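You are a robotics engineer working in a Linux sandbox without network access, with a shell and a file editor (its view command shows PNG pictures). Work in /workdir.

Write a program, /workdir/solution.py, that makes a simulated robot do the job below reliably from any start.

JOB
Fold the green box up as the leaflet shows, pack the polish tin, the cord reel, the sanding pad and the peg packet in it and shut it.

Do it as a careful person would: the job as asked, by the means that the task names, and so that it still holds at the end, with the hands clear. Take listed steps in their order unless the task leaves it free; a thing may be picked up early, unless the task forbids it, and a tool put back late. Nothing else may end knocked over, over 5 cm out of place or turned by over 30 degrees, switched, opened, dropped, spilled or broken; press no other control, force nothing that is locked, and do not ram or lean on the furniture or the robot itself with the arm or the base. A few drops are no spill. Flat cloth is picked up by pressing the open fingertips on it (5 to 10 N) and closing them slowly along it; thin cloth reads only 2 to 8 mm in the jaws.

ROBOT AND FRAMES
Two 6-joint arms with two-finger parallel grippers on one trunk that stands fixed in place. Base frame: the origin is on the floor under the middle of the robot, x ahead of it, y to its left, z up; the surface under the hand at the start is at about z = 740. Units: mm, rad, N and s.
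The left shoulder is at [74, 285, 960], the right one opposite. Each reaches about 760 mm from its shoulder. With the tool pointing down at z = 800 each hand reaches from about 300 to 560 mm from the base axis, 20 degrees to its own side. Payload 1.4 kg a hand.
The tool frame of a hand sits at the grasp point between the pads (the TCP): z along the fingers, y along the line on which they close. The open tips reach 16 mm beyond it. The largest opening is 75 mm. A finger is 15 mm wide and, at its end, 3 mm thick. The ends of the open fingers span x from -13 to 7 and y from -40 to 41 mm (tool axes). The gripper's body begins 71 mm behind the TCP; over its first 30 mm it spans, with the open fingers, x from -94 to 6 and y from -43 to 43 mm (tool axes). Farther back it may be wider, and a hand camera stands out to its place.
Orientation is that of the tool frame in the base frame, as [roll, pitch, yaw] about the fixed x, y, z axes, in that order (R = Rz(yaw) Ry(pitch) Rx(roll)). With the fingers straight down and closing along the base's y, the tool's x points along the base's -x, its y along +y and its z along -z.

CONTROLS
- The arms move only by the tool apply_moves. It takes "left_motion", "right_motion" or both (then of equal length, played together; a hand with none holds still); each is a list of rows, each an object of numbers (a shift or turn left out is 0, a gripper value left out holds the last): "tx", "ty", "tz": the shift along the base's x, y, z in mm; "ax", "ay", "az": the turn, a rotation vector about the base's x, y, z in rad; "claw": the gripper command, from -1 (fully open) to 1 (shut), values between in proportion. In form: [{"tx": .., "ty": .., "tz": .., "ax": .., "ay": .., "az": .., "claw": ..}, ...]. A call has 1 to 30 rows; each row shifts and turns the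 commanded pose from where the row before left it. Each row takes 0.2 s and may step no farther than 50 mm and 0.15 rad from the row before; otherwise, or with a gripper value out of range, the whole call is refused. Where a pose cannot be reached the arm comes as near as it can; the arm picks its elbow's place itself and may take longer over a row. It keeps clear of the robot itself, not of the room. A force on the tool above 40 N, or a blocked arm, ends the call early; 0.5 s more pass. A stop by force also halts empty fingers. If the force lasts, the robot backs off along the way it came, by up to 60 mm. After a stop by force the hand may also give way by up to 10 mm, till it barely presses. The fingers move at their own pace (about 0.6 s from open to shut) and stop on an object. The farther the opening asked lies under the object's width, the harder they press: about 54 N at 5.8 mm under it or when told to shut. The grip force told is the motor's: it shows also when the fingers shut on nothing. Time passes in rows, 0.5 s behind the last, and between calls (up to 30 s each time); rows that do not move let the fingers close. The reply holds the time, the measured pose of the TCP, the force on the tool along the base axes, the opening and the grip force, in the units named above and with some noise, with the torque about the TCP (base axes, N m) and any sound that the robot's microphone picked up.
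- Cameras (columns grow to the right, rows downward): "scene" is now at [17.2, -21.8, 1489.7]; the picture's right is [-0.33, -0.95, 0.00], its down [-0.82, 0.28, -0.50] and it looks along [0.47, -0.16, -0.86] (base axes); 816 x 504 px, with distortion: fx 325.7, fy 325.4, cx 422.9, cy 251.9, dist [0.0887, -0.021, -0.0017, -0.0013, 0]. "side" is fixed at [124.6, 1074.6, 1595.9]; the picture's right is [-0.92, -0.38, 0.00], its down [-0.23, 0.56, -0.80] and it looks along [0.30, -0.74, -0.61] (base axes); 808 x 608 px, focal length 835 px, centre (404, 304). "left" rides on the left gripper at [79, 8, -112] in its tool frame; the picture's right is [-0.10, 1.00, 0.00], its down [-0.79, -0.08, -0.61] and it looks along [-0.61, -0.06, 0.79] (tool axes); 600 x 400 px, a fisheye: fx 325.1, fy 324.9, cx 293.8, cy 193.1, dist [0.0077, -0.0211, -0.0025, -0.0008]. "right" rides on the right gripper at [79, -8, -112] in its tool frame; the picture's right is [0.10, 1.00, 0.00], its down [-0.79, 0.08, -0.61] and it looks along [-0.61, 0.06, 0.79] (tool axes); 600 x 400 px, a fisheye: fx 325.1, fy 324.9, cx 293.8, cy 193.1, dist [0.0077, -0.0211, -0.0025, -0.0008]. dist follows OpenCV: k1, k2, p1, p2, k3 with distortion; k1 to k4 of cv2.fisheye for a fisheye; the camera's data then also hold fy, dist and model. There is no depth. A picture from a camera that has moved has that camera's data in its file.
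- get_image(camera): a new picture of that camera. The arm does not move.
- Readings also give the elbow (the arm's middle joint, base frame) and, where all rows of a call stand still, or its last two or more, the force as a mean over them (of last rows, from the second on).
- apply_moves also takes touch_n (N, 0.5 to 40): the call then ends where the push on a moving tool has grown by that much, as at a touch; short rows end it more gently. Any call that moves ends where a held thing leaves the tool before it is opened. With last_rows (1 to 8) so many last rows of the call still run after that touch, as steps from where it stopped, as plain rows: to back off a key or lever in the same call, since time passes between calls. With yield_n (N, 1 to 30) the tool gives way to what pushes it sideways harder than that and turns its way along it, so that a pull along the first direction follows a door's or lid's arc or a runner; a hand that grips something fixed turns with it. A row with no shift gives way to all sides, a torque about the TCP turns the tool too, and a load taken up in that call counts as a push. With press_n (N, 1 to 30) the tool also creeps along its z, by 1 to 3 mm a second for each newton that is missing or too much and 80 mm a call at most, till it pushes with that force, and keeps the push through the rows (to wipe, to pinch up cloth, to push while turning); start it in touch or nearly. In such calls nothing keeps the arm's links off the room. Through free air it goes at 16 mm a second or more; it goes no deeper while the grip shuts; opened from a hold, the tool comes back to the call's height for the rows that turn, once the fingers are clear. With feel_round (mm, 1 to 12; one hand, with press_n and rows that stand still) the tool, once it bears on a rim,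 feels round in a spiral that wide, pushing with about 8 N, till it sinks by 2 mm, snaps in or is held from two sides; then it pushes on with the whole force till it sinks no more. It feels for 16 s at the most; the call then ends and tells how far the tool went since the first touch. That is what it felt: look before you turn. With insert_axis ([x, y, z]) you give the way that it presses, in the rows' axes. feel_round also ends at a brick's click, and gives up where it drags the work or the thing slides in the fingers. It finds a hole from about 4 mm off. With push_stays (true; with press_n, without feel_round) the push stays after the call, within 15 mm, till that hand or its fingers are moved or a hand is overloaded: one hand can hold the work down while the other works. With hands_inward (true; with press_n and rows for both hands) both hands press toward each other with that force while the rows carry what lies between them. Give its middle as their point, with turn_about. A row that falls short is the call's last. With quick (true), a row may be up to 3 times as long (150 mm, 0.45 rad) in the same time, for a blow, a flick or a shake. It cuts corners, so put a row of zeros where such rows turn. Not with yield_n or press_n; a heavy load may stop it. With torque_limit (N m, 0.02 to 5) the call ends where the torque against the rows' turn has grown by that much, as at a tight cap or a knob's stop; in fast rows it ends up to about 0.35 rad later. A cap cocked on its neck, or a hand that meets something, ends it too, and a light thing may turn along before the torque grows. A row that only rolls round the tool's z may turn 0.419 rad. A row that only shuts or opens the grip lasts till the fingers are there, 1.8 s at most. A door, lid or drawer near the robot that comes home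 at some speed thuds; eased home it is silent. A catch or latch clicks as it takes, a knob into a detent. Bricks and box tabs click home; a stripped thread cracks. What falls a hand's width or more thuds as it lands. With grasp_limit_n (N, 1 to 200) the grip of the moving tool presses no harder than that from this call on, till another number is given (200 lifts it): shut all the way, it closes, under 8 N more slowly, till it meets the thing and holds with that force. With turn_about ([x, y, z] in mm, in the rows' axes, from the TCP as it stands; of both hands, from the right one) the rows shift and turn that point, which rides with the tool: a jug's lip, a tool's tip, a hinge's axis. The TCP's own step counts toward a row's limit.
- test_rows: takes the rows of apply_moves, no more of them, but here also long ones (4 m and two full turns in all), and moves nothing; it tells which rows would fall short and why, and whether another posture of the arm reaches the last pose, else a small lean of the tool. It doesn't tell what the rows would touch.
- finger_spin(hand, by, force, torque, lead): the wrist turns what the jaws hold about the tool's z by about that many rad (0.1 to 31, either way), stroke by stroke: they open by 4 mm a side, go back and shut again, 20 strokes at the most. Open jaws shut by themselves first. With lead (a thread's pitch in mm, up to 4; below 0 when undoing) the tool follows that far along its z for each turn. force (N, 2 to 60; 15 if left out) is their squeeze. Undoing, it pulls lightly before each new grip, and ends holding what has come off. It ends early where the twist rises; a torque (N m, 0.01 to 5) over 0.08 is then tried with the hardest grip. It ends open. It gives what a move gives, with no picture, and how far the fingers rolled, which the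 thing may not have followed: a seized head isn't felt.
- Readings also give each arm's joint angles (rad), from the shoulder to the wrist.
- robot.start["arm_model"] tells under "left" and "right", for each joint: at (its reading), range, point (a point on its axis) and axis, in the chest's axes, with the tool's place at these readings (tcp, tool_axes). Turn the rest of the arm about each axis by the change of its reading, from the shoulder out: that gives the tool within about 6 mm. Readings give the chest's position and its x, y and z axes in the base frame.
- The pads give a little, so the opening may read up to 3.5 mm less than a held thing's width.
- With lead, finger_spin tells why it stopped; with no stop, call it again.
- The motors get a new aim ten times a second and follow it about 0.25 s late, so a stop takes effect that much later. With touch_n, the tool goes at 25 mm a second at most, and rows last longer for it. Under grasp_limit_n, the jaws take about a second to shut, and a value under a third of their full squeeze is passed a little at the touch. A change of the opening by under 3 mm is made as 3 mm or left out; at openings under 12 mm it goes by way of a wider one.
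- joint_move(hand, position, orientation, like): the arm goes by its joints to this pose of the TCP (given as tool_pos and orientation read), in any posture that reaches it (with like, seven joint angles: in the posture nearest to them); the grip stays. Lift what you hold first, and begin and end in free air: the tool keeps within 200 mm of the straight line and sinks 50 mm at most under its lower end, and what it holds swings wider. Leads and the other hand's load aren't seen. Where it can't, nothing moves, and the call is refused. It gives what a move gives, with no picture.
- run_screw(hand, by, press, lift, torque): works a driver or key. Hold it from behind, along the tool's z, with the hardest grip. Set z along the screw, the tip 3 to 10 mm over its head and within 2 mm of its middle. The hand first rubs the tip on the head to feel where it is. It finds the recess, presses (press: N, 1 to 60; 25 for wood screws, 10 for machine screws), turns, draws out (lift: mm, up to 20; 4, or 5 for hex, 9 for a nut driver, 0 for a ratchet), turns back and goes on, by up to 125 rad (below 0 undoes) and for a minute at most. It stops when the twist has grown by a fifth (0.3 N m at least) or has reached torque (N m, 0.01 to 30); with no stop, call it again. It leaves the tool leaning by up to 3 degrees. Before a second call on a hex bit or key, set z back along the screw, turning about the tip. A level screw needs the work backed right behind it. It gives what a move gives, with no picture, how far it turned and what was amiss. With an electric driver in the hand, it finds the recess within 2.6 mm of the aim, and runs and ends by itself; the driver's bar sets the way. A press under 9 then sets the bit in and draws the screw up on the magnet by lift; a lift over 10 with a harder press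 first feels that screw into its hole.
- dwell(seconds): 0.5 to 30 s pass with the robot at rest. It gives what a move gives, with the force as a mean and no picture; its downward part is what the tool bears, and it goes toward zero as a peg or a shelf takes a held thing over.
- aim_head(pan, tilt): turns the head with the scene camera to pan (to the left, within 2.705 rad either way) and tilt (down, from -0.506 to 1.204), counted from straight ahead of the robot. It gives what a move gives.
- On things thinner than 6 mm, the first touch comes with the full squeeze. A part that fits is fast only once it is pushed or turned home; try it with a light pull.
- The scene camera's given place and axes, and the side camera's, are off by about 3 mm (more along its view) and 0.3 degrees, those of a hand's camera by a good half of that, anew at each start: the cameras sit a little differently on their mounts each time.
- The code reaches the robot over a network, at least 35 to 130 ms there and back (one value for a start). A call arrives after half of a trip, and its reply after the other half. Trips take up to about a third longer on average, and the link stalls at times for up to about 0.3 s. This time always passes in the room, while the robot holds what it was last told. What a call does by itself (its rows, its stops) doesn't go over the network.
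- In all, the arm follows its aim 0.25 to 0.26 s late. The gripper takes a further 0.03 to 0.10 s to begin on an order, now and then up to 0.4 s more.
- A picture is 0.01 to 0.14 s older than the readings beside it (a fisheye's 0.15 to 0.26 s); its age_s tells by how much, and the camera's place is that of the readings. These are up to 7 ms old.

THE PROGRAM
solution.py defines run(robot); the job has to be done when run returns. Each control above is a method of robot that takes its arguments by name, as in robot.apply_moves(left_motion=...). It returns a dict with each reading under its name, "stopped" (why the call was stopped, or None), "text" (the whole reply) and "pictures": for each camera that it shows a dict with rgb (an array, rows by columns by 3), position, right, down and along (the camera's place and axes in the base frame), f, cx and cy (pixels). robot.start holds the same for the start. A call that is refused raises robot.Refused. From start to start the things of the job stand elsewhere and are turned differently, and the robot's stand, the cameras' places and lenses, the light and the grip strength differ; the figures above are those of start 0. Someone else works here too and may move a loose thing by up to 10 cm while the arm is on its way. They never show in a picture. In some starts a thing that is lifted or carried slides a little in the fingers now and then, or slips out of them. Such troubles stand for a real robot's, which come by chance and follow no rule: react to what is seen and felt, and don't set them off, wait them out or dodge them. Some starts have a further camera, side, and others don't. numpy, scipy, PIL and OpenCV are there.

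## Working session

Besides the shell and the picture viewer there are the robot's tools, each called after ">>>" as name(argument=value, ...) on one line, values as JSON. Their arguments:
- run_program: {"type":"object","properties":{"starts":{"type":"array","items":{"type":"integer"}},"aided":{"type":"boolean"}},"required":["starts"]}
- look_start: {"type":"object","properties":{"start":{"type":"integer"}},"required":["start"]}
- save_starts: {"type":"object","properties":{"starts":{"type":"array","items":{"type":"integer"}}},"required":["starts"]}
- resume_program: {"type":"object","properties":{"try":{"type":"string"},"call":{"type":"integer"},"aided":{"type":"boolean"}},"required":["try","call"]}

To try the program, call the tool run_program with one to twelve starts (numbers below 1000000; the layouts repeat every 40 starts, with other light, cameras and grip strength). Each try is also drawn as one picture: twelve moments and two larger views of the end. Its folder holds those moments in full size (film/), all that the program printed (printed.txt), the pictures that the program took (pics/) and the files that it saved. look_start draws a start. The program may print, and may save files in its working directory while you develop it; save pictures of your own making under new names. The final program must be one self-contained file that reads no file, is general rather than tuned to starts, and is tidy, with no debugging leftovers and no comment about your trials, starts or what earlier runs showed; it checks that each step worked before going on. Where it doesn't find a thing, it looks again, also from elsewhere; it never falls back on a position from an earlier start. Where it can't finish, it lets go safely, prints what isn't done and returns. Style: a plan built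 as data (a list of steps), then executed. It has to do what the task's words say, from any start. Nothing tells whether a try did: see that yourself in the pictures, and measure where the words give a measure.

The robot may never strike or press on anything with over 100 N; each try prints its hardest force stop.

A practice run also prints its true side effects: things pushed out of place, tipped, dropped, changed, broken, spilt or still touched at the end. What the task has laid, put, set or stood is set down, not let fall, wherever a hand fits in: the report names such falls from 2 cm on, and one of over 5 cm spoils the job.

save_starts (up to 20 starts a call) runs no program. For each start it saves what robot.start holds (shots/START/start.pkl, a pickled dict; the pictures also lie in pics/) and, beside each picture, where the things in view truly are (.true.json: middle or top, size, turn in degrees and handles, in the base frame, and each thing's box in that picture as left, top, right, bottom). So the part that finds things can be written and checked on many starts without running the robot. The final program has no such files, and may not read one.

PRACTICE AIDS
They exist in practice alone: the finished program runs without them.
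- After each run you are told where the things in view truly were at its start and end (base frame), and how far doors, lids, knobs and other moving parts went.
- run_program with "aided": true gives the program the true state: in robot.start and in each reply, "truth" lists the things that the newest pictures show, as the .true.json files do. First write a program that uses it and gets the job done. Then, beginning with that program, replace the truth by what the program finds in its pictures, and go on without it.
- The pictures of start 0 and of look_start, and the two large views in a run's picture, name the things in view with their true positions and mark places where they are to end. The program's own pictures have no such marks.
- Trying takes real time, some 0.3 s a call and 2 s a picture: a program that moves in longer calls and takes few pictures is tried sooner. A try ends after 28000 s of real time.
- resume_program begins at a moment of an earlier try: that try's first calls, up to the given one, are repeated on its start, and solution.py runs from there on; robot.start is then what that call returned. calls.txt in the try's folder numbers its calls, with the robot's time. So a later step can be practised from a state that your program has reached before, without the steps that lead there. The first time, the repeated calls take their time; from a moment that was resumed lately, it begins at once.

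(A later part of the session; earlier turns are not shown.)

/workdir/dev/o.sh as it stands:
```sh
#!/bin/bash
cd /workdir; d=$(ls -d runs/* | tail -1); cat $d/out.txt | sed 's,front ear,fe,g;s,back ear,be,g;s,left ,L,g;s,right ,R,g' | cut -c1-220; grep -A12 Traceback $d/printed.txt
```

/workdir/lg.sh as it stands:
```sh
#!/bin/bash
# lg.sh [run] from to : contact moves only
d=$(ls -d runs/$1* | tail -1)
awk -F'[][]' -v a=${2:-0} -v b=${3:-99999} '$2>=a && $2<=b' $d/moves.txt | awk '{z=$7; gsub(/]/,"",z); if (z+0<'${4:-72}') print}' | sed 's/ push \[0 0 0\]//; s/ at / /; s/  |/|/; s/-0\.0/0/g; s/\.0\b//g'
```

>>> run_program(starts=[0,8,4,24,12,2], aided=true)

```text
start 0: the program ran to its end; ended at 943 s after 529 calls; force stops 0; side effects: kit box front is still touched; kit box inner is still touched; picture: runs/068_start0/film.png
truly, at the start (base frame, mm): green box middle [491.0, 34.0, 741.0], turned 16.0 degrees; polish tin middle [300.0, -296.0, 750.0], turned -79.0 degrees; green box inside top [491.0, 36.0, 743.0], turned 16.0 degrees; cord reel middle [340.0, -143.0, 751.0], turned 71.0 degrees; sanding pad middle [564.0, -209.0, 750.0], turned -50.0 degrees; peg packet middle [408.0, -226.0, 750.0], turned 135.0 degrees; green box left side middle [385.0, 3.0, 741.0], turned to 0.0 degrees (shut 90.0, open 0.0); green box left back ear middle [354.0, 109.0, 741.0], turned to 0.0 degrees (shut 90.0, open 0.0); green box left front ear middle [417.0, -105.0, 741.0], turned to -0.0 degrees (shut 90.0, open 0.0); green box left lid wing middle [333.0, 216.0, 741.0], turned to 0.0 degrees (shut 90.0, open 0.0); green box back wall middle [460.0, 141.0, 741.0], turned to -0.0 degrees (shut 90.0, open 0.0); green box inner wall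 middle [538.0, -124.0, 741.0], turned to 0.0 degrees (shut 90.0, open 0.0); green box wall top middle [530.0, -98.0, 741.0], turned to -0.0 degrees (shut 90.0, open 0.0); green box front wall middle [523.0, -72.0, 741.0], turned to -0.0 degrees (shut 90.0, open 0.0); green box lid middle [430.0, 242.0, 741.0], turned to 0.0 degrees (shut 90.0, open 0.0); green box right side middle [597.0, 66.0, 741.0], turned to 0.0 degrees (shut 90.0, open 0.0)
truly, at the end (base frame, mm): green box middle [395.0, 19.0, 742.0], turned -3.0 degrees; polish tin middle [304.0, -349.0, 750.0], turned -77.0 degrees; green box inside top [395.0, 21.0, 744.0], turned -3.0 degrees; cord reel middle [432.0, -338.0, 751.0], turned 71.0 degrees; sanding pad middle [516.0, -338.0, 750.0], turned -2.0 degrees; peg packet middle [442.0, -429.0, 750.0], turned 180.0 degrees; green box left front ear middle [333.0, -61.0, 765.0], turned to 90.0 degrees (shut 90.0, open 0.0); green box inner wall middle [390.0, -61.0, 769.0], turned to 121.4 degrees (shut 90.0, open 0.0); green box front wall middle [390.0, -67.0, 766.0], turned to 90.6 degrees (shut 90.0, open 0.0); green box wall top middle [390.0, -64.0, 791.0], turned to 57.9 degrees (shut 90.0, open 0.0); green box left side middle [309.0, 24.0, 766.0], turned to 90.2 degrees (shut 90.0, open 0.0); green box left back ear middle [340.0, 104.0, 767.0], turned to 93.2 degrees (shut 90.0, open 0.0); green box right front ear middle [447.0, -67.0, 765.0], turned to 90.0 degrees (shut 90.0, open 0.0); green box back wall middle [401.0, 130.0, 743.0], turned to -0.7 degrees (shut 90.0, open 0.0); green box right back ear middle [458.0, 98.0, 766.0], turned to 90.9 degrees (shut 90.0, open 0.0); green box right side middle [480.0, 14.0, 766.0], turned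 to 91.9 degrees (shut 90.0, open 0.0)
truly, parts that move: green box left side turns from 90 (shut) to 0 (open) degrees: 0 at the start, 0 to 159.9 on the way, 90.2 at the end; green box left back ear turns from 90 (shut) to 0 (open) degrees: 0 at the start, -75.3 to 158.7 on the way, 93.2 at the end; green box left front ear turns from 90 (shut) to 0 (open) degrees: -0 at the start, -75.3 to 148.2 on the way, 90 at the end; green box left lid wing turns from 90 (shut) to 0 (open) degrees: 0 at the start, 0 to 0.2 on the way, 0.2 at the end; green box back wall turns from 90 (shut) to 0 (open) degrees: -0 at the start, -0.7 to 1.4 on the way, -0.7 at the end; green box inner wall turns from 90 (shut) to 0 (open) degrees: 0 at the start, -1.5 to 127.2 on the way, 121.4 at the end; green box wall top turns from 90 (shut) to 0 (open) degrees: -0 at the start, -0.1 to 57.9 on the way, 57.9 at the end; green box front wall turns from 90 (shut) to 0 (open) degrees: -0 at the start, -2 to 90.6 on the way, 90.6 at the end

start 8: the program ran to its end; ended at 679 s after 406 calls; force stops 0; side effects: kit box is still touched; kit box front is still touched; kit box inner is still touched; picture: runs/068_start8/film.png
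truly, at the start (base frame, mm): green box middle [384.0, -27.0, 741.0], turned 3.0 degrees; polish tin middle [382.0, -286.0, 750.0], turned 178.0 degrees; green box inside top [384.0, -25.0, 743.0], turned 3.0 degrees; cord reel middle [547.0, -278.0, 751.0], turned 79.0 degrees; sanding pad middle [291.0, -368.0, 750.0], turned -25.0 degrees; peg packet middle [245.0, -227.0, 750.0], turned 78.0 degrees; green box left side middle [274.0, -32.0, 741.0], turned to 0.0 degrees (shut 90.0, open 0.0); green box left back ear middle [269.0, 78.0, 741.0], turned to 0.0 degrees (shut 90.0, open 0.0); green box left front ear middle [280.0, -145.0, 741.0], turned to -0.0 degrees (shut 90.0, open 0.0); green box back wall middle [379.0, 84.0, 741.0], turned to -0.0 degrees (shut 90.0, open 0.0); green box front wall middle [390.0, -138.0, 741.0], turned to -0.0 degrees (shut 90.0, open 0.0); green box wall top middle [391.0, -165.0, 741.0], turned to -0.0 degrees (shut 90.0, open 0.0); green box left lid wing middle [273.0, 187.0, 741.0], turned to 0.0 degrees (shut 90.0, open 0.0); green box inner wall middle [393.0, -192.0, 741.0], turned to 0.0 degrees (shut 90.0, open 0.0); green box right side middle [495.0, -21.0, 741.0], turned to 0.0 degrees (shut 90.0, open 0.0); green box lid middle [374.0, 189.0, 741.0], turned to 0.0 degrees (shut 90.0, open 0.0)
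truly, at the end (base frame, mm): green box middle [367.0, 18.0, 741.0], turned 0.0 degrees; polish tin middle [424.0, -453.0, 750.0], turned 179.0 degrees; green box inside top [367.0, 19.0, 743.0], turned 0.0 degrees; cord reel middle [516.0, -333.0, 751.0], turned 80.0 degrees; sanding pad middle [291.0, -368.0, 750.0], turned -25.0 degrees; peg packet middle [424.0, -363.0, 750.0], turned 0.0 degrees; green box left front ear middle [310.0, -66.0, 766.0], turned to 90.0 degrees (shut 90.0, open 0.0); green box left side middle [281.0, 17.0, 766.0], turned to 89.5 degrees (shut 90.0, open 0.0); green box left back ear middle [307.0, 100.0, 766.0], turned to 92.1 degrees (shut 90.0, open 0.0); green box inner wall middle [368.0, -60.0, 771.0], turned to 126.9 degrees (shut 90.0, open 0.0); green box front wall middle [368.0, -69.0, 766.0], turned to 90.6 degrees (shut 90.0, open 0.0); green box wall top middle [368.0, -66.0, 792.0], turned to 43.8 degrees (shut 90.0, open 0.0); green box right front ear middle [425.0, -65.0, 765.0], turned to 90.1 degrees (shut 90.0, open 0.0); green box back wall middle [367.0, 128.0, 741.0], turned to 0.0 degrees (shut 90.0, open 0.0); green box right back ear middle [426.0, 101.0, 765.0], turned to 90.1 degrees (shut 90.0, open 0.0); green box right side middle [453.0, 18.0, 766.0], turned to 90.5 degrees (shut 90.0, open 0.0)
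truly, parts that move: green box left side turns from 90 (shut) to 0 (open) degrees: 0 at the start, 0 to 160 on the way, 89.5 at the end; green box left back ear turns from 90 (shut) to 0 (open) degrees: 0 at the start, -75.7 to 158.2 on the way, 92.1 at the end; green box left front ear turns from 90 (shut) to 0 (open) degrees: -0 at the start, -75.7 to 149.2 on the way, 90 at the end; green box back wall turns from 90 (shut) to 0 (open) degrees: -0 at the start, -0.2 to 1.1 on the way, 0 at the end; green box front wall turns from 90 (shut) to 0 (open) degrees: -0 at the start, -0.4 to 90.6 on the way, 90.6 at the end; green box wall top turns from 90 (shut) to 0 (open) degrees: -0 at the start, -0 to 43.8 on the way, 43.8 at the end; green box left lid wing turns from 90 (shut) to 0 (open) degrees: 0 at the start, 0 to 0.2 on the way, 0.2 at the end; green box inner wall turns from 90 (shut) to 0 (open) degrees: 0 at the start, -1.3 to 129.1 on the way, 126.9 at the end

start 4: the program ran to its end; ended at 921 s after 518 calls; force stops 0; side effects: none; picture: runs/068_start4/film.png
truly, at the start (base frame, mm): green box middle [446.0, 99.0, 741.0], turned 24.0 degrees; polish tin middle [434.0, -201.0, 750.0], turned -57.0 degrees; green box inside top [445.0, 101.0, 743.0], turned 24.0 degrees; cord reel middle [648.0, -217.0, 751.0], turned -11.0 degrees; sanding pad middle [558.0, -149.0, 750.0], turned -65.0 degrees; peg packet middle [492.0, -350.0, 750.0], turned 159.0 degrees; green box left back ear middle [301.0, 156.0, 741.0], turned to 0.0 degrees (shut 90.0, open 0.0); green box left side middle [345.0, 55.0, 741.0], turned to 0.0 degrees (shut 90.0, open 0.0); green box left lid wing middle [266.0, 260.0, 741.0], turned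 to 0.0 degrees (shut 90.0, open 0.0); green box back wall middle [402.0, 201.0, 741.0], turned to -0.0 degrees (shut 90.0, open 0.0); green box left front ear middle [390.0, -48.0, 741.0], turned to -0.0 degrees (shut 90.0, open 0.0); green box lid middle [359.0, 297.0, 741.0], turned to -0.0 degrees (shut 90.0, open 0.0); green box front wall middle [490.0, -2.0, 741.0], turned to -0.0 degrees (shut 90.0, open 0.0); green box wall top middle [501.0, -27.0, 741.0], turned to -0.0 degrees (shut 90.0, open 0.0); green box right back ear middle [503.0, 244.0, 741.0], turned to 0.0 degrees (shut 90.0, open 0.0); green box inner wall middle [512.0, -52.0, 741.0], turned to -0.0 degrees (shut 90.0, open 0.0)
truly, at the end (base frame, mm): green box middle [388.0, -18.0, 741.0], turned 5.0 degrees; polish tin middle [432.0, -410.0, 750.0], turned -57.0 degrees; green box inside top [388.0, -17.0, 743.0], turned 5.0 degrees; cord reel middle [592.0, -335.0, 751.0], turned -10.0 degrees; sanding pad middle [492.0, -470.0, 750.0], turned -1.0 degrees; peg packet middle [492.0, -350.0, 750.0], turned 159.0 degrees; green box wall top middle [398.0, -134.0, 783.0], turned to 32.7 degrees (shut 90.0, open 0.0); green box inner wall middle [397.0, -113.0, 796.0], turned to 70.8 degrees (shut 90.0, open 0.0); green box lid flap middle [360.0, 298.0, 742.0], turned to 0.6 degrees (shut 90.0, open 0.0); green box front wall middle [397.0, -119.0, 761.0], turned to 52.3 degrees (shut 90.0, open 0.0); green box left front ear middle [339.0, -107.0, 765.0], turned to 87.9 degrees (shut 90.0, open 0.0); green box right front ear middle [452.0, -97.0, 765.0], turned to 89.2 degrees (shut 90.0, open 0.0); green box lid middle [369.0, 197.0, 741.0], turned to -0.0 degrees (shut 90.0, open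 0.0); green box left lid wing middle [269.0, 191.0, 742.0], turned to 0.4 degrees (shut 90.0, open 0.0); green box left side middle [302.0, -26.0, 766.0], turned to 90.6 degrees (shut 90.0, open 0.0); green box right lid wing middle [469.0, 209.0, 742.0], turned to 0.1 degrees (shut 90.0, open 0.0)
truly, parts that move: green box left back ear turns from 90 (shut) to 0 (open) degrees: 0 at the start, -74.6 to 156.7 on the way, 91 at the end; green box left side turns from 90 (shut) to 0 (open) degrees: 0 at the start, 0 to 159.7 on the way, 90.6 at the end; green box left lid wing turns from 90 (shut) to 0 (open) degrees: 0 at the start, 0 to 0.6 on the way, 0.4 at the end; green box back wall turns from 90 (shut) to 0 (open) degrees: -0 at the start, -2.3 to 1.8 on the way, -0 at the end; green box left front ear turns from 90 (shut) to 0 (open) degrees: -0 at the start, -74.6 to 149.6 on the way, 87.9 at the end; green box lid turns from 90 (shut) to 0 (open) degrees: -0 at the start, -0.3 to 0.2 on the way, -0 at the end; green box front wall turns from 90 (shut) to 0 (open) degrees: -0 at the start, -2 to 90.6 on the way, 52.3 at the end; green box wall top turns from 90 (shut) to 0 (open) degrees: -0 at the start, -0.2 to 59.1 on the way, 32.7 at the end

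start 24: the program ran to its end; ended at 143 s after 100 calls; force stops 0; side effects: none; picture: runs/068_start24/film.png
truly, at the start (base frame, mm): green box middle [472.0, 317.0, 741.0], turned 171.0 degrees; polish tin middle [256.0, 90.0, 750.0], turned -178.0 degrees; green box inside top [472.0, 315.0, 743.0], turned 171.0 degrees; cord reel middle [423.0, -244.0, 751.0], turned -179.0 degrees; sanding pad middle [314.0, -87.0, 750.0], turned -56.0 degrees; peg packet middle [487.0, -91.0, 750.0], turned -105.0 degrees; green box right back ear middle [346.0, 225.0, 741.0], turned to 0.0 degrees (shut 90.0, open 0.0); green box lid flap middle [424.0, 3.0, 741.0], turned to 0.0 degrees (shut 90.0, open 0.0); green box right side middle [363.0, 334.0, 741.0], turned to 0.0 degrees (shut 90.0, open 0.0); green box right lid wing middle [339.0, 115.0, 741.0], turned to 0.0 degrees (shut 90.0, open 0.0); green box back wall middle [455.0, 207.0, 741.0], turned to -0.0 degrees (shut 90.0, open 0.0); green box lid middle [439.0, 103.0, 741.0], turned to 0.0 degrees (shut 90.0, open 0.0); green box right front ear middle [380.0, 445.0, 741.0], turned to -0.0 degrees (shut 90.0, open 0.0); green box front wall middle [489.0, 426.0, 741.0], turned to -0.0 degrees (shut 90.0, open 0.0); green box left lid wing middle [538.0, 85.0, 741.0], turned to 0.0 degrees (shut 90.0, open 0.0); green box left back ear middle [564.0, 191.0, 741.0], turned to 0.0 degrees (shut 90.0, open 0.0)
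truly, at the end (base frame, mm): green box middle [472.0, 317.0, 741.0], turned 171.0 degrees; polish tin middle [256.0, 90.0, 750.0], turned -178.0 degrees; green box inside top [472.0, 315.0, 743.0], turned 171.0 degrees; cord reel middle [452.0, -392.0, 751.0], turned -179.0 degrees; sanding pad middle [423.0, -436.0, 759.0], turned -7.0 degrees; peg packet middle [487.0, -91.0, 750.0], turned -105.0 degrees; green box right lid wing middle [339.0, 115.0, 741.0], turned to 0.0 degrees (shut 90.0, open 0.0); green box right back ear middle [346.0, 225.0, 741.0], turned to 0.0 degrees (shut 90.0, open 0.0); green box lid middle [439.0, 103.0, 741.0], turned to 0.0 degrees (shut 90.0, open 0.0); green box lid flap middle [424.0, 3.0, 741.0], turned to 0.0 degrees (shut 90.0, open 0.0); green box right front ear middle [380.0, 445.0, 741.0], turned to -0.0 degrees (shut 90.0, open 0.0); green box right side middle [363.0, 334.0, 741.0], turned to 0.0 degrees (shut 90.0, open 0.0); green box back wall middle [455.0, 207.0, 741.0], turned to -0.0 degrees (shut 90.0, open 0.0); green box front wall middle [489.0, 426.0, 741.0], turned to -0.0 degrees (shut 90.0, open 0.0); green box left lid wing middle [538.0, 85.0, 741.0], turned to 0.0 degrees (shut 90.0, open 0.0); green box wall top middle [493.0, 453.0, 741.0], turned to -0.0 degrees (shut 90.0, open 0.0)
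truly, parts that move: green box right back ear turns from 90 (shut) to 0 (open) degrees: 0 at the start, 0 to 0 on the way, 0 at the end; green box lid flap turns from 90 (shut) to 0 (open) degrees: 0 at the start, 0 to 0 on the way, 0 at the end; green box right side turns from 90 (shut) to 0 (open) degrees: 0 at the start, 0 to 0 on the way, 0 at the end; green box right lid wing turns from 90 (shut) to 0 (open) degrees: 0 at the start, 0 to 0 on the way, 0 at the end; green box back wall turns from 90 (shut) to 0 (open) degrees: -0 at the start, -0 to -0 on the way, -0 at the end; green box lid turns from 90 (shut) to 0 (open) degrees: 0 at the start, 0 to 0 on the way, 0 at the end; green box right front ear turns from 90 (shut) to 0 (open) degrees: -0 at the start, -0 to -0 on the way, -0 at the end; green box front wall turns from 90 (shut) to 0 (open) degrees: -0 at the start, -0 to -0 on the way, -0 at the end

start 12: the program ran to its end; ended at 624 s after 351 calls; force stops 0; side effects: none; picture: runs/068_start12/film.png
truly, at the start (base frame, mm): green box middle [495.0, 210.0, 741.0], turned 29.0 degrees; polish tin middle [511.0, -243.0, 750.0], turned -45.0 degrees; green box inside top [494.0, 211.0, 743.0], turned 29.0 degrees; cord reel middle [519.0, -69.0, 751.0], turned -44.0 degrees; sanding pad middle [299.0, 9.0, 750.0], turned 103.0 degrees; peg packet middle [341.0, -93.0, 750.0], turned 132.0 degrees; green box left side middle [398.0, 157.0, 741.0], turned to 0.0 degrees (shut 90.0, open 0.0); green box left back ear middle [345.0, 254.0, 741.0], turned to 0.0 degrees (shut 90.0, open 0.0); green box back wall middle [442.0, 307.0, 741.0], turned to -0.0 degrees (shut 90.0, open 0.0); green box left front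 ear middle [452.0, 58.0, 741.0], turned to -0.0 degrees (shut 90.0, open 0.0); green box left lid wing middle [302.0, 355.0, 741.0], turned to 0.0 degrees (shut 90.0, open 0.0); green box front wall middle [548.0, 113.0, 741.0], turned to -0.0 degrees (shut 90.0, open 0.0); green box lid middle [392.0, 400.0, 741.0], turned to 0.0 degrees (shut 90.0, open 0.0); green box wall top middle [561.0, 89.0, 741.0], turned to -0.0 degrees (shut 90.0, open 0.0); green box inner wall middle [574.0, 65.0, 741.0], turned to 0.0 degrees (shut 90.0, open 0.0); green box right side middle [592.0, 263.0, 741.0], turned to 0.0 degrees (shut 90.0, open 0.0)
truly, at the end (base frame, mm): green box middle [416.0, 9.0, 741.0], turned 3.0 degrees; polish tin middle [536.0, -338.0, 750.0], turned -45.0 degrees; green box inside top [416.0, 11.0, 743.0], turned 3.0 degrees; cord reel middle [539.0, -429.0, 751.0], turned -45.0 degrees; sanding pad middle [433.0, -414.0, 750.0], turned 0.0 degrees; peg packet middle [432.0, -325.0, 750.0], turned -180.0 degrees; green box lid flap middle [399.0, 326.0, 742.0], turned to 0.2 degrees (shut 90.0, open 0.0); green box left lid wing middle [304.0, 223.0, 742.0], turned to 0.2 degrees (shut 90.0, open 0.0); green box lid middle [405.0, 225.0, 742.0], turned to -0.0 degrees (shut 90.0, open 0.0); green work shorts middle [502.0, -614.0, 768.0], its own corners (two of the hem, then the upper outer ends) [[559.0, -560.0, 741.0], [540.0, -709.0, 741.0], [494.0, -649.0, 764.0], [437.0, -476.0, 742.0]], the middle of its top edge [505.0, -535.0, 766.0], 22% lying open; green box right lid wing middle [505.0, 234.0, 742.0], turned to 0.2 degrees (shut 90.0, open 0.0); green box left back ear middle [300.0, 114.0, 742.0], turned to 0.0 degrees (shut 90.0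, open 0.0); green box inner wall middle [424.0, -156.0, 742.0], turned to 0.2 degrees (shut 90.0, open 0.0); green box left front ear middle [311.0, -109.0, 742.0], turned to 0.0 degrees (shut 90.0, open 0.0); green box back wall middle [410.0, 120.0, 742.0], turned to 0.0 degrees (shut 90.0, open 0.0); green box wall top middle [423.0, -129.0, 742.0], turned to -0.2 degrees (shut 90.0, open 0.0)
truly, parts that move: green box left side turns from 90 (shut) to 0 (open) degrees: 0 at the start, 0 to 0.1 on the way, 0.1 at the end; green box left back ear turns from 90 (shut) to 0 (open) degrees: 0 at the start, 0 to 0 on the way, 0 at the end; green box back wall turns from 90 (shut) to 0 (open) degrees: -0 at the start, -0.1 to -0 on the way, 0 at the end; green box left front ear turns from 90 (shut) to 0 (open) degrees: -0 at the start, -0 to 0.1 on the way, 0 at the end; green box left lid wing turns from 90 (shut) to 0 (open) degrees: 0 at the start, 0 to 0.2 on the way, 0.2 at the end; green box front wall turns from 90 (shut) to 0 (open) degrees: -0 at the start, -0.2 to 0.3 on the way, 0.1 at the end; green box lid turns from 90 (shut) to 0 (open) degrees: 0 at the start, -0.1 to 0.1 on the way, -0 at the end; green box wall top turns from 90 (shut) to 0 (open) degrees: -0 at the start, -0.2 to -0 on the way, -0.2 at the end

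start 2: the program ran to its end; ended at 940 s after 536 calls; force stops 0; side effects: kit box front is still touched; kit box inner is still touched; picture: runs/068_start2/film.png
truly, at the start (base frame, mm): green box middle [372.0, 109.0, 741.0], turned 8.0 degrees; polish tin middle [258.0, -118.0, 750.0], turned 171.0 degrees; green box inside top [372.0, 111.0, 743.0], turned 8.0 degrees; cord reel middle [398.0, -295.0, 751.0], turned 98.0 degrees; sanding pad middle [585.0, -111.0, 750.0], turned -108.0 degrees; peg packet middle [335.0, -171.0, 750.0], turned 76.0 degrees; green box left side middle [263.0, 93.0, 741.0], turned to 0.0 degrees (shut 90.0, open 0.0); green box inner wall middle [395.0, -54.0, 741.0], turned to 0.0 degrees (shut 90.0, open 0.0); green box left front ear middle [279.0, -18.0, 741.0], turned to -0.0 degrees (shut 90.0, open 0.0); green box wall top middle [392.0, -28.0, 741.0], turned to -0.0 degrees (shut 90.0, open 0.0); green box front wall middle [388.0, -1.0, 741.0], turned to -0.0 degrees (shut 90.0, open 0.0); green box left back ear middle [247.0, 203.0, 741.0], turned to 0.0 degrees (shut 90.0, open 0.0); green box back wall middle [357.0, 219.0, 741.0], turned to -0.0 degrees (shut 90.0, open 0.0); green box right front ear middle [497.0, 13.0, 741.0], turned to -0.0 degrees (shut 90.0, open 0.0); green box right side middle [482.0, 125.0, 741.0], turned to 0.0 degrees (shut 90.0, open 0.0); green box left lid wing middle [242.0, 312.0, 741.0], turned to 0.0 degrees (shut 90.0, open 0.0)
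truly, at the end (base frame, mm): green box middle [383.0, 11.0, 742.0], turned 1.0 degrees; polish tin middle [424.0, -374.0, 750.0], turned 131.0 degrees; green box inside top [383.0, 12.0, 744.0], turned 1.0 degrees; cord reel middle [496.0, -333.0, 751.0], turned 106.0 degrees; sanding pad middle [585.0, -111.0, 750.0], turned -108.0 degrees; peg packet middle [430.0, -465.0, 750.0], turned 0.0 degrees; green box left front ear middle [328.0, -74.0, 765.0], turned to 90.0 degrees (shut 90.0, open 0.0); green box left side middle [297.0, 9.0, 766.0], turned to 90.8 degrees (shut 90.0, open 0.0); green box inner wall middle [385.0, -70.0, 769.0], turned to 121.3 degrees (shut 90.0, open 0.0); green box front wall middle [385.0, -76.0, 766.0], turned to 90.6 degrees (shut 90.0, open 0.0); green box wall top middle [385.0, -73.0, 791.0], turned to 58.0 degrees (shut 90.0, open 0.0); green box left back ear middle [322.0, 94.0, 766.0], turned to 85.9 degrees (shut 90.0, open 0.0); green box right front ear middle [441.0, -72.0, 765.0], turned to 90.0 degrees (shut 90.0, open 0.0); green box back wall middle [381.0, 121.0, 743.0], turned to -0.5 degrees (shut 90.0, open 0.0); green box right back ear middle [440.0, 95.0, 766.0], turned to 90.1 degrees (shut 90.0, open 0.0); green box right side middle [469.0, 12.0, 766.0], turned to 91.8 degrees (shut 90.0, open 0.0)
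truly, parts that move: green box left side turns from 90 (shut) to 0 (open) degrees: 0 at the start, 0 to 159.1 on the way, 90.8 at the end; green box inner wall turns from 90 (shut) to 0 (open) degrees: 0 at the start, -0.9 to 131.9 on the way, 121.3 at the end; green box left front ear turns from 90 (shut) to 0 (open) degrees: -0 at the start, -72.5 to 148.7 on the way, 90 at the end; green box wall top turns from 90 (shut) to 0 (open) degrees: -0 at the start, -0.2 to 58 on the way, 58 at the end; green box front wall turns from 90 (shut) to 0 (open) degrees: -0 at the start, -1.9 to 90.7 on the way, 90.6 at the end; green box left back ear turns from 90 (shut) to 0 (open) degrees: 0 at the start, -72.5 to 145.4 on the way, 85.9 at the end; green box back wall turns from 90 (shut) to 0 (open) degrees: -0 at the start, -0.5 to 2.7 on the way, -0.5 at the end; green box right front ear turns from 90 (shut) to 0 (open) degrees: -0 at the start, -78 to 154 on the way, 90 at the end
```

```bash
cd /workdir; cat runs/068_start0/out.txt | cut -c1-170
```

```text
[0] === 0 find the blank t=0 real=0
[4]   edge (np.float64(236.0), np.float64(1.3877787807814457e-17)) at 491,34,16 err -2.0,5.6,0.4 
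[4] === 1 calibrate roughly t=5 real=8
[5]   track  at 491,34,16 err -2.0,5.6,0.4  sh=0.99
[40]   track  at 491,34,16 err -0.9,3.9,0.5  sh=0.99
[40]   cal 11 [-1.7 0.9 2.6 -6.7 6.8 -8.0 -4.4 1.9 5.3 0.2 -1.8 -0.4 -0.7 -0.6 -0.6] [-3.5 0.7 0.4 3.4 12.6 -12.9 7.1 -1.0 -2.4 -2.3 -2.7 0.3 0.7 2.6 -1.2] [-0.9 -0.3 -4.
[40] === 2 clear the way t=54 real=86
[44]   spot polish tin right [298.0 -294.0 0.0] err [-2.0 2.0 0.0]
[48]   TROUBLE the polish tin is not in the fingers
[53]   track  at 491,34,16 err -0.9,3.8,0.4  sh=0.99
[57]   spot cord reel right [336.0 -142.0 0.0] err [-4.0 1.0 0.0]
[68]   spot peg packet right [410.0 -224.0 138.0] err [2.0 2.0 3.0]
[79]   spot sanding pad right [566.0 -206.0 135.0] err [2.0 3.0 5.0]
[88]   spot sanding pad scene [516.0 -338.0 -9.0] err [0.0 0.0 -7.0]
[88] === 3 slide the blank to its place t=139 real=187
[99]   track  at 440,10,8 err -1.9,3.0,-0.2  sh=0.83
[111]   track  at 423,8,5 err -1.4,3.8,0.1  sh=0.99
[123]   track  at 412,6,3 err -1.1,3.5,0.2  sh=0.99
[135]   track  at 403,6,2 err -0.8,3.2,-0.5  sh=1.00
[135] === 4 calibrate t=236 real=307
[136]   track  at 403,6,2 err -0.8,3.3,-0.5  sh=1.00
[201]   track  at 403,6,2 err 0.1,2.6,-0.4  sh=1.00
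[201]   cal 32 [-1.4 1.3 0.2 -4.0 6.5 -7.5 -3.8 1.0 3.1 -0.0 -2.4 -0.1 -0.9 -0.3 -1.0] [-3.5 4.4 -1.2 2.9 11.7 -13.2 6.5 -0.2 3.1 -1.1 -4.1 -0.1 0.4 1.9 -2.2] [-1.0 -0.2 
[201] === 5 raise the near side t=302 real=412
[206]   track lr at 403,6,2 err 0.4,1.9,-0.5  sh=0.89
[231]   track lr at 401,6,2 err 0.6,2.6,-0.4 ns=65(+5) sh=0.89
[231] === 6 raise the far side t=362 real=489
[234]   track lr at 401,6,2 err 0.5,2.6,-0.4  sh=0.89
[243]   track  at 392,4,0 err -0.4,3.3,0.4  sh=0.99
[276]   TROUBLE the flap has not come up
[281]   track  at 384,10,-3 err 1.0,3.3,-0.2 fs=4(-4) sh=0.99
[286]   track lr at 384,10,-3 err 0.4,2.7,-0.4 fs=4(-4) sh=0.86
[310]   track lr at 382,12,-4 err 0.1,2.3,0.4 fs=66 sh=0.87
[310] === 7 set the far side upright t=507 real=703
[314]   track r at 382,12,-4 err -0.0,2.1,0.4  sh=0.87
[331]   track lr at 382,11,-4 err -0.1,3.2,0.3 fs=94 ffe=-41 fbe=-41 sh=0.79
[331] === 8 set the near side upright t=549 real=758
[335]   track r at 382,11,-4 err -0.0,2.0,0.4  sh=0.81
[352]   track lr at 382,11,-4 err -0.0,2.9,0.4 ns=93 nfe=-40 nbe=-40 sh=0.83
[352] === 9 fold the far back ear in t=590 real=816
[357]   track l at 383,11,-4 err 0.2,3.1,0.5 fs=84 sh=0.94
[374]   track lr at 383,11,-4 err 0.2,2.8,0.5 fs=89 fbe=92 sh=0.84
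[374] === 10 fold the near back ear in t=634 real=881
[379]   track l at 386,11,-3 err 0.4,3.5,-0.3 ns=86 sh=0.86
[396]   track lr at 386,11,-3 err 0.5,3.0,-0.4 ns=90 nbe=81(+4) sh=0.82
[401]   track l at 387,11,-3 err 0.6,2.9,-0.5 ns=86 sh=0.89
[417]   track lr at 387,11,-3 err 0.6,2.3,-0.4 ns=90 nbe=94 sh=0.85
[417] === 11 fold the far front ear in t=718 real=1021
[422]   track r at 388,10,-3 err 0.3,2.5,-0.3 fs=85 sh=0.91
[438]   track lr at 388,10,-3 err 0.5,3.1,-0.3 fs=90 ffe=88(-4) sh=0.81
[438] === 12 fold the near front ear in t=762 real=1098
[443]   track r at 390,10,-3 err 0.2,2.5,-0.1 ns=86 sh=0.72
[459]   track lr at 390,10,-3 err 0.5,2.9,-0.2 ns=90 nfe=86(-5) ffe=88(-6) sh=0.78
[459] === 13 raise the front wall t=805 real=1159
[496]   track l at 392,18,-4 err -0.1,3.0,-0.3 WT=20(-14) IW=70(+14) ffe=93(-5) sh=0.91
[500]   track  at 391,18,-4 err -0.3,3.3,-0.2 ffe=88 sh=0.79
[511]   track lr at 393,20,-3 err -0.2,2.5,-0.3 FW=35 WT=18(+8) IW=44(-4) sh=0.78
[511] === 14 roll the inner wall over and lock it t=907 real=1324
[516]   track r at 394,20,-3 err -0.2,3.3,-0.2 WT=18(+7) sh=0.61
[523]   TEXT stopped in row 3 (right hand): the held thing left the tool
[528]   TEXT left hand out of reach: row 12 (row 12: the arm would meet the other arm; short by 7.0 mm and 0.0 rad)
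[528]   TROUBLE a place is out of reach
[529]   TEXT left hand out of reach: row 4 (row 4: the arm would meet the other arm; short by 19.0 mm and 0.0 rad)
[529] FAILED roll the inner wall over and lock it a place is out of reach
```

```bash
cd /workdir; for s in 8 4 2; do echo "--- $s"; grep -E "===|TROUBLE|FAILED|CRASH|TEXT|LOST|Error" runs/068_start$s/out.txt | sed 's/ real=.*//' | cut -c1-150 | awk '/===/{printf "%s%s ", (p?"":""), $3":"$NF; next} {print "\n" $0}'; echo; done; for s in 24 12; do echo "--- $s"; cut -c1-170 runs/068_start$s/out.txt | tail -45; done
```

```text
--- 8
0:t=0 1:t=5 2:t=52 3:t=113 4:t=137 5:t=205 6:t=259 7:t=325 8:t=365 9:t=404 10:t=447 11:t=489 12:t=531 13:t=573 14:t=648 
[401]   TEXT stopped in row 3 (right hand): the held thing left the tool

[405]   TEXT right hand out of reach: row 1 (row 1: the arm would meet the robot's body; short by 7.0 mm and 0.017 rad)

[405]   TROUBLE a place is out of reach

[406]   TEXT left hand out of reach: row 3 (row 3: the arm would meet the other arm; short by 7.0 mm and 0.017 rad)

[406] FAILED roll the inner wall over and lock it a place is out of reach

--- 4
0:t=0 1:t=5 2:t=54 3:t=120 4:t=146 5:t=214 6:t=273 7:t=384 8:t=450 9:t=490 10:t=534 11:t=578 12:t=621 13:t=665 14:t=785 
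[480]   TROUBLE the tabs have not clicked

[518]   TROUBLE the tabs have not clicked

[518] FAILED roll the inner wall over and lock it the tabs have not clicked

--- 2
0:t=0 1:t=5 2:t=57 
[85]   TROUBLE the cord reel has moved
3:t=147 4:t=197 5:t=267 6:t=332 7:t=378 8:t=485 9:t=526 10:t=570 
[390]   TROUBLE the near back ear does not stay in
11:t=704 12:t=748 13:t=792 14:t=909 
[535]   TEXT left hand out of reach: row 13 (row 13: the arm would meet the other arm; short by 18.0 mm and 0.0 rad)

[535]   TROUBLE a place is out of reach

[536]   TEXT left hand out of reach: row 4 (row 4: the arm would meet the other arm; short by 20.0 mm and 0.0 rad)

[536] FAILED roll the inner wall over and lock it a place is out of reach

--- 24
[0] === 0 find the blank t=0 real=0
[4]   edge (np.float64(196.0), np.float64(1.3877787807814457e-17)) at 472,317,171 err 0.5,2.2,-0.0 
[4] === 1 calibrate roughly t=5 real=8
[5]   track  at 472,317,171 err 0.5,2.2,-0.0  sh=0.99
[41]   track  at 472,317,171 err -1.4,-2.6,-0.0  sh=0.98
[41]   cal 9 [0.6 -0.8 0.9 -1.6 -3.8 2.4 -2.4 1.3 -0.7 1.1 -0.9 0.6 0.0 -0.8 -3.6] [-4.6 4.3 -1.7 19.6 -2.9 -12.9 12.8 -0.6 3.1 -1.6 1.5 1.2 3.4 -0.6 -1.1] [-3.4 -0.2 1.1
[41] === 2 clear the way t=51 real=75
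[42]   spot cord reel scene [416.0 -244.0 0.0] err [-7.0 0.0 0.0]
[45]   spot sanding pad right [308.0 -96.0 126.0] err [-15.0 31.0 5.0]
[49]   TROUBLE the sanding pad is not in the fingers
[54]   track  at 472,317,171 err -1.4,-2.6,-0.0  sh=0.99
[55]   spot cord reel scene [416.0 -244.0 0.0] err [-7.0 0.0 0.0]
[58]   spot sanding pad right [324.0 -170.0 117.0] err [-6.0 -9.0 -1.0]
[67]   spot cord reel scene [416.0 -244.0 0.0] err [-7.0 0.0 0.0]
[70]   spot cord reel right [416.0 -254.0 0.0] err [-7.0 -10.0 0.0]
[82]   spot sanding pad right [428.0 -330.0 3.0] err [-9.0 -12.0 4.0]
[97]   spot polish tin right [250.0 90.0 0.0] err [-6.0 0.0 0.0]
[100]   TEXT right hand out of reach: row 1 (row 1: the arm would meet the robot's body; short by 4.0 mm and 0.0 rad)
[100]   TROUBLE a place is out of reach
[100] FAILED clear the way a place is out of reach
--- 12
[0] === 0 find the blank t=0 real=0
[4]   edge (np.float64(244.0), np.float64(-0.01999999999999999)) at 495,210,29 err 5.8,5.3,-0.2 
[4] === 1 calibrate roughly t=5 real=8
[5]   track  at 495,210,29 err 5.6,5.6,-0.2  sh=0.85
[40]   track  at 495,210,29 err -1.9,2.5,-0.1  sh=0.98
[40]   cal 11 [2.2 0.7 2.3 12.8 2.7 -6.6 14.0 -3.2 -0.1 1.7 -2.7 -1.6 -2.0 0.6 -2.0] [3.1 -0.3 -1.5 -4.9 -5.9 -5.7 -8.1 5.6 -3.9 1.7 -1.8 -2.2 -1.4 -0.2 -0.9] [-1.9 -0.8 
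[40] === 2 clear the way t=52 real=81
[44]   spot peg packet right [336.0 -90.0 132.0] err [-5.0 3.0 0.0]
[56]   spot sanding pad right [296.0 14.0 102.0] err [-3.0 5.0 -1.0]
[68]   spot polish tin right [508.0 -240.0 0.0] err [-3.0 3.0 0.0]
[71]   TROUBLE the polish tin is not in the fingers
[76]   track  at 495,210,29 err -1.9,2.5,-0.1  sh=0.98
[80]   spot polish tin right [526.0 -312.0 0.0] err [-3.0 4.0 0.0]
[92]   spot cord reel right [514.0 -68.0 0.0] err [-5.0 1.0 0.0]
[101] === 3 slide the blank to its place t=162 real=204
[109]   track  at 519,85,29 err -1.9,3.1,0.6  sh=0.98
[121]   track  at 527,56,30 err -1.8,2.4,0.0  sh=0.97
[136]   track  at 491,27,21 err -1.2,2.5,-0.2  sh=0.98
[151]   track  at 455,15,12 err -0.5,2.1,0.7  sh=0.98
[166]   track  at 445,12,10 err -1.1,2.1,0.4  sh=0.98
[180]   track  at 436,11,7 err -4.2,2.0,-0.2  sh=0.56
[191]   track  at 432,11,7 err -1.0,2.0,-0.3  sh=0.96
[203]   track  at 427,10,5 err -1.1,2.2,0.6  sh=0.98
[218]   track  at 424,10,5 err -1.1,2.2,-0.1  sh=0.98
[229]   track  at 422,10,4 err -1.5,1.9,0.4  sh=0.98
[229]   TROUBLE the box will not go to its place
[230]   track  at 422,10,4 err -1.5,2.0,0.4  sh=0.98
[245]   track  at 420,9,4 err -1.0,2.8,0.1  sh=0.98
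[256]   track  at 419,9,4 err -0.7,2.6,-0.1  sh=0.99
[270]   track  at 419,9,4 err -1.2,2.7,-0.2  sh=0.98
[281]   track  at 419,9,4 err -1.5,2.8,-0.2  sh=0.99
[292]   track  at 418,9,3 err -0.8,2.7,0.7  sh=0.98
[303]   track  at 418,9,3 err -1.3,2.7,0.6  sh=0.98
[314]   track  at 417,9,3 err -0.7,2.8,0.5  sh=0.98
[329]   track  at 417,9,3 err -1.2,2.6,0.4  sh=0.98
[340]   track  at 416,9,3 err -0.9,2.6,0.2  sh=0.98
[351]   track  at 416,9,3 err -1.2,2.7,0.2  sh=0.98
[351]   TROUBLE the box will not go to its place
[351] FAILED slide the blank to its place the box will not go to its place
```

```bash
cd /workdir; ./lg.sh 068_start12 101 170 | cut -c1-150; echo; ./lg.sh 068_start12 290 305 | cut -c1-150
```

```text
[103] L 6 [0 265 3] miss [-0.2 -0.5 -3.2] ang [0.2 0 0.3] push [0 0 -6] F [0 0 11] lag 0 18 o 40 
[104] L 24 [-50 99 3] miss [-3.7 -4.4 -2.4] ang [1 -1.3 0.7] push [-1 -2 -6] F [0 4 7] lag 2 20 o 40 
[105] L 3 [-53 94 3] miss [-3.2 -1.8 -2.4] ang [0.7 -1.1 0.1] push [-1 -2 -6] F [1 4 8] lag 2 19 o 40 
[106] L 3 [-50 99 3] miss [-1.1 -0.5 -2] ang [0.6 -0.5 0.2] push [0 0 -6] F [-1 -1 7] lag 0 18 o 40 
[111] L 6 [0 265 3] miss [0.7 -0.8 -2.1] ang [0.5 0.3 -0.2] push [0 0 -6] F [-1 0 8] lag 1 15 o 40 
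[112] L 11 [-8 219 3] miss [1.8 -15.1 -2.4] ang [3.6 0.1 0.4] push [-2 -2 -6] F [4 0 6] lag 4 24 o 40 
[113] L 3 [-6 205 3] miss [7.4 -18.8 -1.9] ang [4.3 0.7 0.5] push [-2 -2 -6] F [-1 5 7] lag 4 24 o 40 
[114] L 3 [-1 201 3] miss [12.5 -22.2 -2.4] ang [5.2 1.9 0.5] push [-2 -2 -6] F [-1 4 7] lag 4 26 o 40 
[115] L 3 [4 197 3] miss [17.3 -25.6 -2.8] ang [6 2.8 0.5] push [-2 -2 -6] F [-2 4 8] lag 5 29 o 40 
[116] L 3 [9 194 3] miss [21.7 -28.8 -2.9] ang [6.9 3.7 0.7] push [-2 -2 -6] F [-3 5 9] lag 6 32 o 40 
[117] L 3 [14 191 3] miss [25.1 -29.8 -3.4] ang [7.2 4.5 0.9] push [-2 -2 -6] F [-4 5 9] lag 7 33 o 40 
[118] L 3 [-8 219 3] miss [2.7 -4.8 -2] ang [2.1 0.7 -0.2] push [0 0 -6] F [0 -2 7] lag 2 15 o 40 
[124] L 7 [0 265 3] miss [0.4 -1.5 -2] ang [0.5 0.5 -0.5] push [0 0 -6] F [0 0 8] lag 1 15 o 39.6 
[124] R 7 [0 -50 3] miss [-1.3 -0.6 -0.1] ang [-0.3 -0.6 0.2] push [0 0 -6] F [7 0 5] lag 2 41 o 39.2 
[125] L 18 [2 249 3] miss [5.7 -14.2 -2] ang [3.5 1.2 0.6] push [-1 -2 -6] F [0 3 8] lag 4 22 o 39.6 
[125] R 18 [-156 -23 3] miss [-7.4 -1.5 2.6] ang [-1.4 -1.4 0.8] push [-3 1 -6] F [6 1 3] lag 5 49 o 39.2 
[126] L 3 [7 235 3] miss [12.1 -22.7 -2.5] ang [5.1 2 0.5] push [-1 -2 -6] F [-1 4 8] lag 4 26 o 39.6 
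[126] R 3 [-163 -25 3] miss [-3.4 -2.4 3.1] ang [-1.2 -0.7 0.7] push [-3 1 -6] F [3 0 2] lag 4 45 o 39.2 
[127] L 3 [14 227 3] miss [17.9 -29.3 -3.2] ang [6.4 3.3 0.8] push [-1 -2 -6] F [2 2 6] lag 5 32 o 39.6 
[127] R 3 [-159 -26 3] miss [3.5 -3 3.3] ang [-1.2 0.5 0.6] push [-3 1 -6] F [-1 -1 3] lag 3 40 o 39.2 
[128] L 3 [19 220 3] miss [23.4 -34.9 -3.4] ang [7.5 4.5 0.9] push [-1 -2 -6] F [-3 5 8] lag 7 38 o 39.6 
[128] R 3 [-153 -27 3] miss [9.8 -2.4 3] ang [-1.3 1.5 0.6] push [-3 1 -6] F [-2 0 5] lag 2 36 o 39.2 
[129] L 3 [25 214 3] miss [28.1 -38.3 -3.6] ang [8.4 5.2 1.3] push [-1 -2 -6] F [-3 6 9] lag 8 42 o 39.2 
[129] R 3 [-146 -26 3] miss [16 -2.5 2.6] ang [-1.6 2.9 0.8] push [-3 1 -6] F [-2 0 7] lag 2 32 o 38.8 
[130] L 3 [30 211 3] miss [32.2 -41.2 -3.8] ang [9.2 6.2 1.2] push [-1 -2 -6] F [-4 7 9] lag 9 45 o 39.2 
[130] R 3 [-140 -26 3] miss [21.6 -3.2 2.7] ang [-1.7 4.2 1.5] push [-3 1 -6] F [-6 -1 8] lag 1 30 o 38.8 
[131] L 3 [2 249 3] miss [3.5 -7.6 -2.1] ang [2.3 0.8 -0.5] push [0 0 -6] F [0 -3 8] lag 2 14 o 39.6 
[131] R 3 [-156 -23 3] miss [5.5 -0.2 2.4] ang [-1.2 1.8 0.6] push [0 0 -6] F [1 -1 5] lag 1 21 o 38.8 
[139] L 6 [0 265 3] miss [0.8 -1.4 -1.8] ang [0.1 0.3 -0.4] push [0 0 -6] F [0 -1 7] lag 1 15 o 39.6 
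[139] R 6 [0 -165 3] miss [2.3 -1.8 2.2] ang [0 0.6 0.2] push [0 0 -6] F [2 1 8] lag 0 31 o 39.2 
[140] L 16 [5 261 3] miss [7.5 -5.6 -2.1] ang [1.4 1.7 0.6] push [0 -2 -6] F [0 0 10] lag 3 16 o 39.6 
[140] R 16 [-148 -141 3] miss [-7.7 3.3 5.3] ang [-0.3 -1.2 -0.4] push [-3 0 -6] F [3 0 4] lag 5 46 o 39.2 
[141] L 3 [12 255 3] miss [14.8 -11.1 -2.4] ang [2.4 3 0.5] push [0 -2 -6] F [-3 2 10] lag 4 21 o 39.6 
[141] R 3 [-155 -138 3] miss [-6.6 4.1 4.7] ang [-0.3 -1 -0.5] push [-3 0 -6] F [3 -1 4] lag 5 45 o 39.2 
[142] L 3 [20 250 3] miss [21.5 -16.4 -2.9] ang [3.4 4.2 0.5] push [0 -2 -6] F [-3 3 10] lag 5 27 o 39.6 
[142] R 3 [-154 -137 3] miss [-1.1 4 4.9] ang [-0.5 0.1 -0.5] push [-3 0 -6] F [1 -2 8] lag 3 40 o 39.2 
[143] L 3 [26 244 3] miss [28.1 -21.3 -3.2] ang [4.6 5.8 0.6] push [0 -2 -6] F [-6 5 10] lag 7 34 o 39.6 
[143] R 3 [-149 -137 3] miss [3.7 3.9 4.6] ang [-0.6 0.7 -0.4] push [-3 0 -6] F [0 -1 7] lag 3 36 o 39.2 
[144] L 3 [33 239 3] miss [34.4 -26 -4] ang [5.5 6.9 0.8] push [0 -2 -6] F [-5 4 9] lag 8 41 o 39.6 
[144] R 3 [-144 -137 3] miss [8.1 3.8 4.1] ang [-0.7 1.7 -0.2] push [-3 0 -6] F [-1 -1 7] lag 2 33 o 38.8 
[145] L 3 [39 235 3] miss [40 -30.1 -4.1] ang [6.4 8.1 1.1] push [0 -2 -6] F [-4 5 11] lag 9 47 o 39.2 
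[145] R 3 [-140 -137 3] miss [9.2 3.9 4.2] ang [-0.9 2.2 0] push [-3 0 -6] F [-2 0 8] lag 1 32 o 38.8 
[146] L 3 [5 261 3] miss [6.7 -7.6 -1.6] ang [2.2 1.2 0] push [0 0 -6] F [-1 0 10] lag 2 13 o 39.6 
[146] R 3 [-148 -141 3] miss [-4.8 2.5 4.6] ang [-0.4 -0.4 -0.2] push [0 0 -6] F [0 0 6] lag 1 22 o 38.8 
[154] L 6 [0 265 3] miss [1.4 -1.7 -2.1] ang [0.4 0.5 -0.3] push [0 0 -6] F [-1 1 8] lag 1 16 o 39.6 
[154] R 6 [0 -50 3] miss [5.4 2.9 3.1] ang [-0.7 1.3 0] push [0 0 -6] F [-6 -2 8] lag 0 26 o 38.8 
[155] L 9 [5 263 3] miss [9.4 -5 -2.1] ang [1.5 1.6 0.3] push [-1 -2 -6] F [0 1 6] lag 2 17 o 39.6 
[155] R 9 [-64 -44 3] miss [-7.6 -1.7 3.6] ang [0.2 -1.9 -0.3] push [-3 0 -6] F [5 0 4] lag 6 51 o 38.8 
[156] L 3 [15 258 3] miss [18.4 -9.7 -2.3] ang [2.3 3.1 0.3] push [-1 -2 -6] F [-3 3 8] lag 3 21 o 39.6 
[156] R 3 [-72 -46 3] miss [-7.1 -1.7 4] ang [0 -1.7 -0.2] push [-3 0 -6] F [1 -1 7] lag 6 50 o 38.8 
[157] L 3 [24 254 3] miss [26.9 -13.9 -3.2] ang [3.5 4.9 0.5] push [-1 -2 -6] F [-6 3 9] lag 5 27 o 39.6 
[157] R 3 [-71 -46 3] miss [-5.1 -1.7 4.2] ang [-0.1 -1.1 -0.3] push [-3 0 -6] F [2 -1 5] lag 5 48 o 38.8 
[158] L 3 [32 249 3] miss [34.9 -17.8 -3.3] ang [4.2 6.5 0.8] push [-1 -2 -6] F [-5 3 9] lag 6 34 o 39.6 
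[158] R 3 [-69 -46 3] miss [-2.7 -1.5 4.3] ang [-0.2 -0.8 -0.2] push [-3 0 -6] F [0 0 5] lag 5 46 o 38.8 
[159] L 3 [40 245 3] miss [42 -21.2 -4.3] ang [5 8.3 0.8] push [-1 -2 -6] F [-4 3 9] lag 8 41 o 39.6 
[159] R 3 [-67 -46 3] miss [-0.3 -1.5 4.2] ang [-0.3 -0.5 -0.2] push [-3 0 -6] F [1 0 6] lag 4 45 o 38.8 
[160] L 3 [47 242 3] miss [47.7 -23.6 -4.5] ang [5.5 9.5 1] push [-1 -2 -6] F [-8 5 9] lag 9 46 o 39.2 
[160] R 3 [-64 -46 3] miss [1.9 -1.3 4.1] ang [-0.4 -0.2 -0.2] push [-3 0 -6] F [1 0 6] lag 4 43 o 38.8 
[161] L 3 [5 263 3] miss [6.1 -5.7 -1.9] ang [1.9 1 -0.2] push [0 0 -6] F [2 -1 7] lag 1 14 o 39.6 
[161] R 3 [-64 -44 3] miss [1.2 0.2 3.7] ang [-0.4 0.2 -0.3] push [0 0 -6] F [-2 -1 6] lag 1 24 o 38.8 
[169] L 6 [0 265 3] miss [1.4 -1.1 -2.1] ang [0.1 0.5 -0.3] push [0 0 -6] F [1 -2 7] lag 1 16 o 39.6 
[169] R 6 [0 -50 3] miss [4.7 1.8 3.2] ang [-0.5 1.2 0] push [0 0 -6] F [-3 -1 7] lag 0 25 o 38.8 
[170] L 7 [6 264 3] miss [4.7 -3.7 -2.7] ang [0.4 1.1 -0.2] push [2 1 -6] F [-3 -2 5] lag 3 13 o 39.6 
[170] R 7 [-51 -46 3] miss [-8.5 -3.7 3.9] ang [0.5 -1.6 0.5] push [-2 1 -6] F [-1 -1 6] lag 5 46 o 38.8 

[295] L 6 [0 265 3] miss [-0.3 -0.4 -1.6] ang [0.1 0.4 -0.3] push [0 0 -6] F [-3 0 8] lag 1 17 o 39.6 
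[295] R 6 [0 -50 3] miss [6.4 4.1 3.3] ang [-0.9 1.5 0] push [0 0 -6] F [-2 0 6] lag 0 20 o 38.8 
[296] L 4 [2 264 3] miss [1.5 -1.6 -2] ang [0.9 0.8 0.3] push [1 -1 -6] F [-1 -1 6] lag 2 12 o 39.6 
[296] R 4 [-19 -51 3] miss [-6.7 2.6 3.7] ang [0.2 -0.7 -0.7] push [-3 0 -6] F [4 -3 6] lag 4 46 o 38.8 
[297] L 3 [3 262 3] miss [3.1 -3.1 -2] ang [1 1.3 0.1] push [1 -1 -6] F [-2 0 6] lag 3 13 o 39.6 
[297] R 3 [-25 -48 3] miss [-10.2 4.4 3.5] ang [-0.3 -1.1 -1.2] push [-3 0 -6] F [3 0 6] lag 4 48 o 38.8 
[298] L 3 [2 264 3] miss [1.6 -3.3 -1.7] ang [1.2 1.1 0.1] push [0 0 -6] F [-3 0 8] lag 2 16 o 39.6 
[298] R 3 [-19 -51 3] miss [-5.4 2.4 3.5] ang [-0.3 -0.6 -0.6] push [0 0 -6] F [0 0 4] lag 1 27 o 38.8 
```

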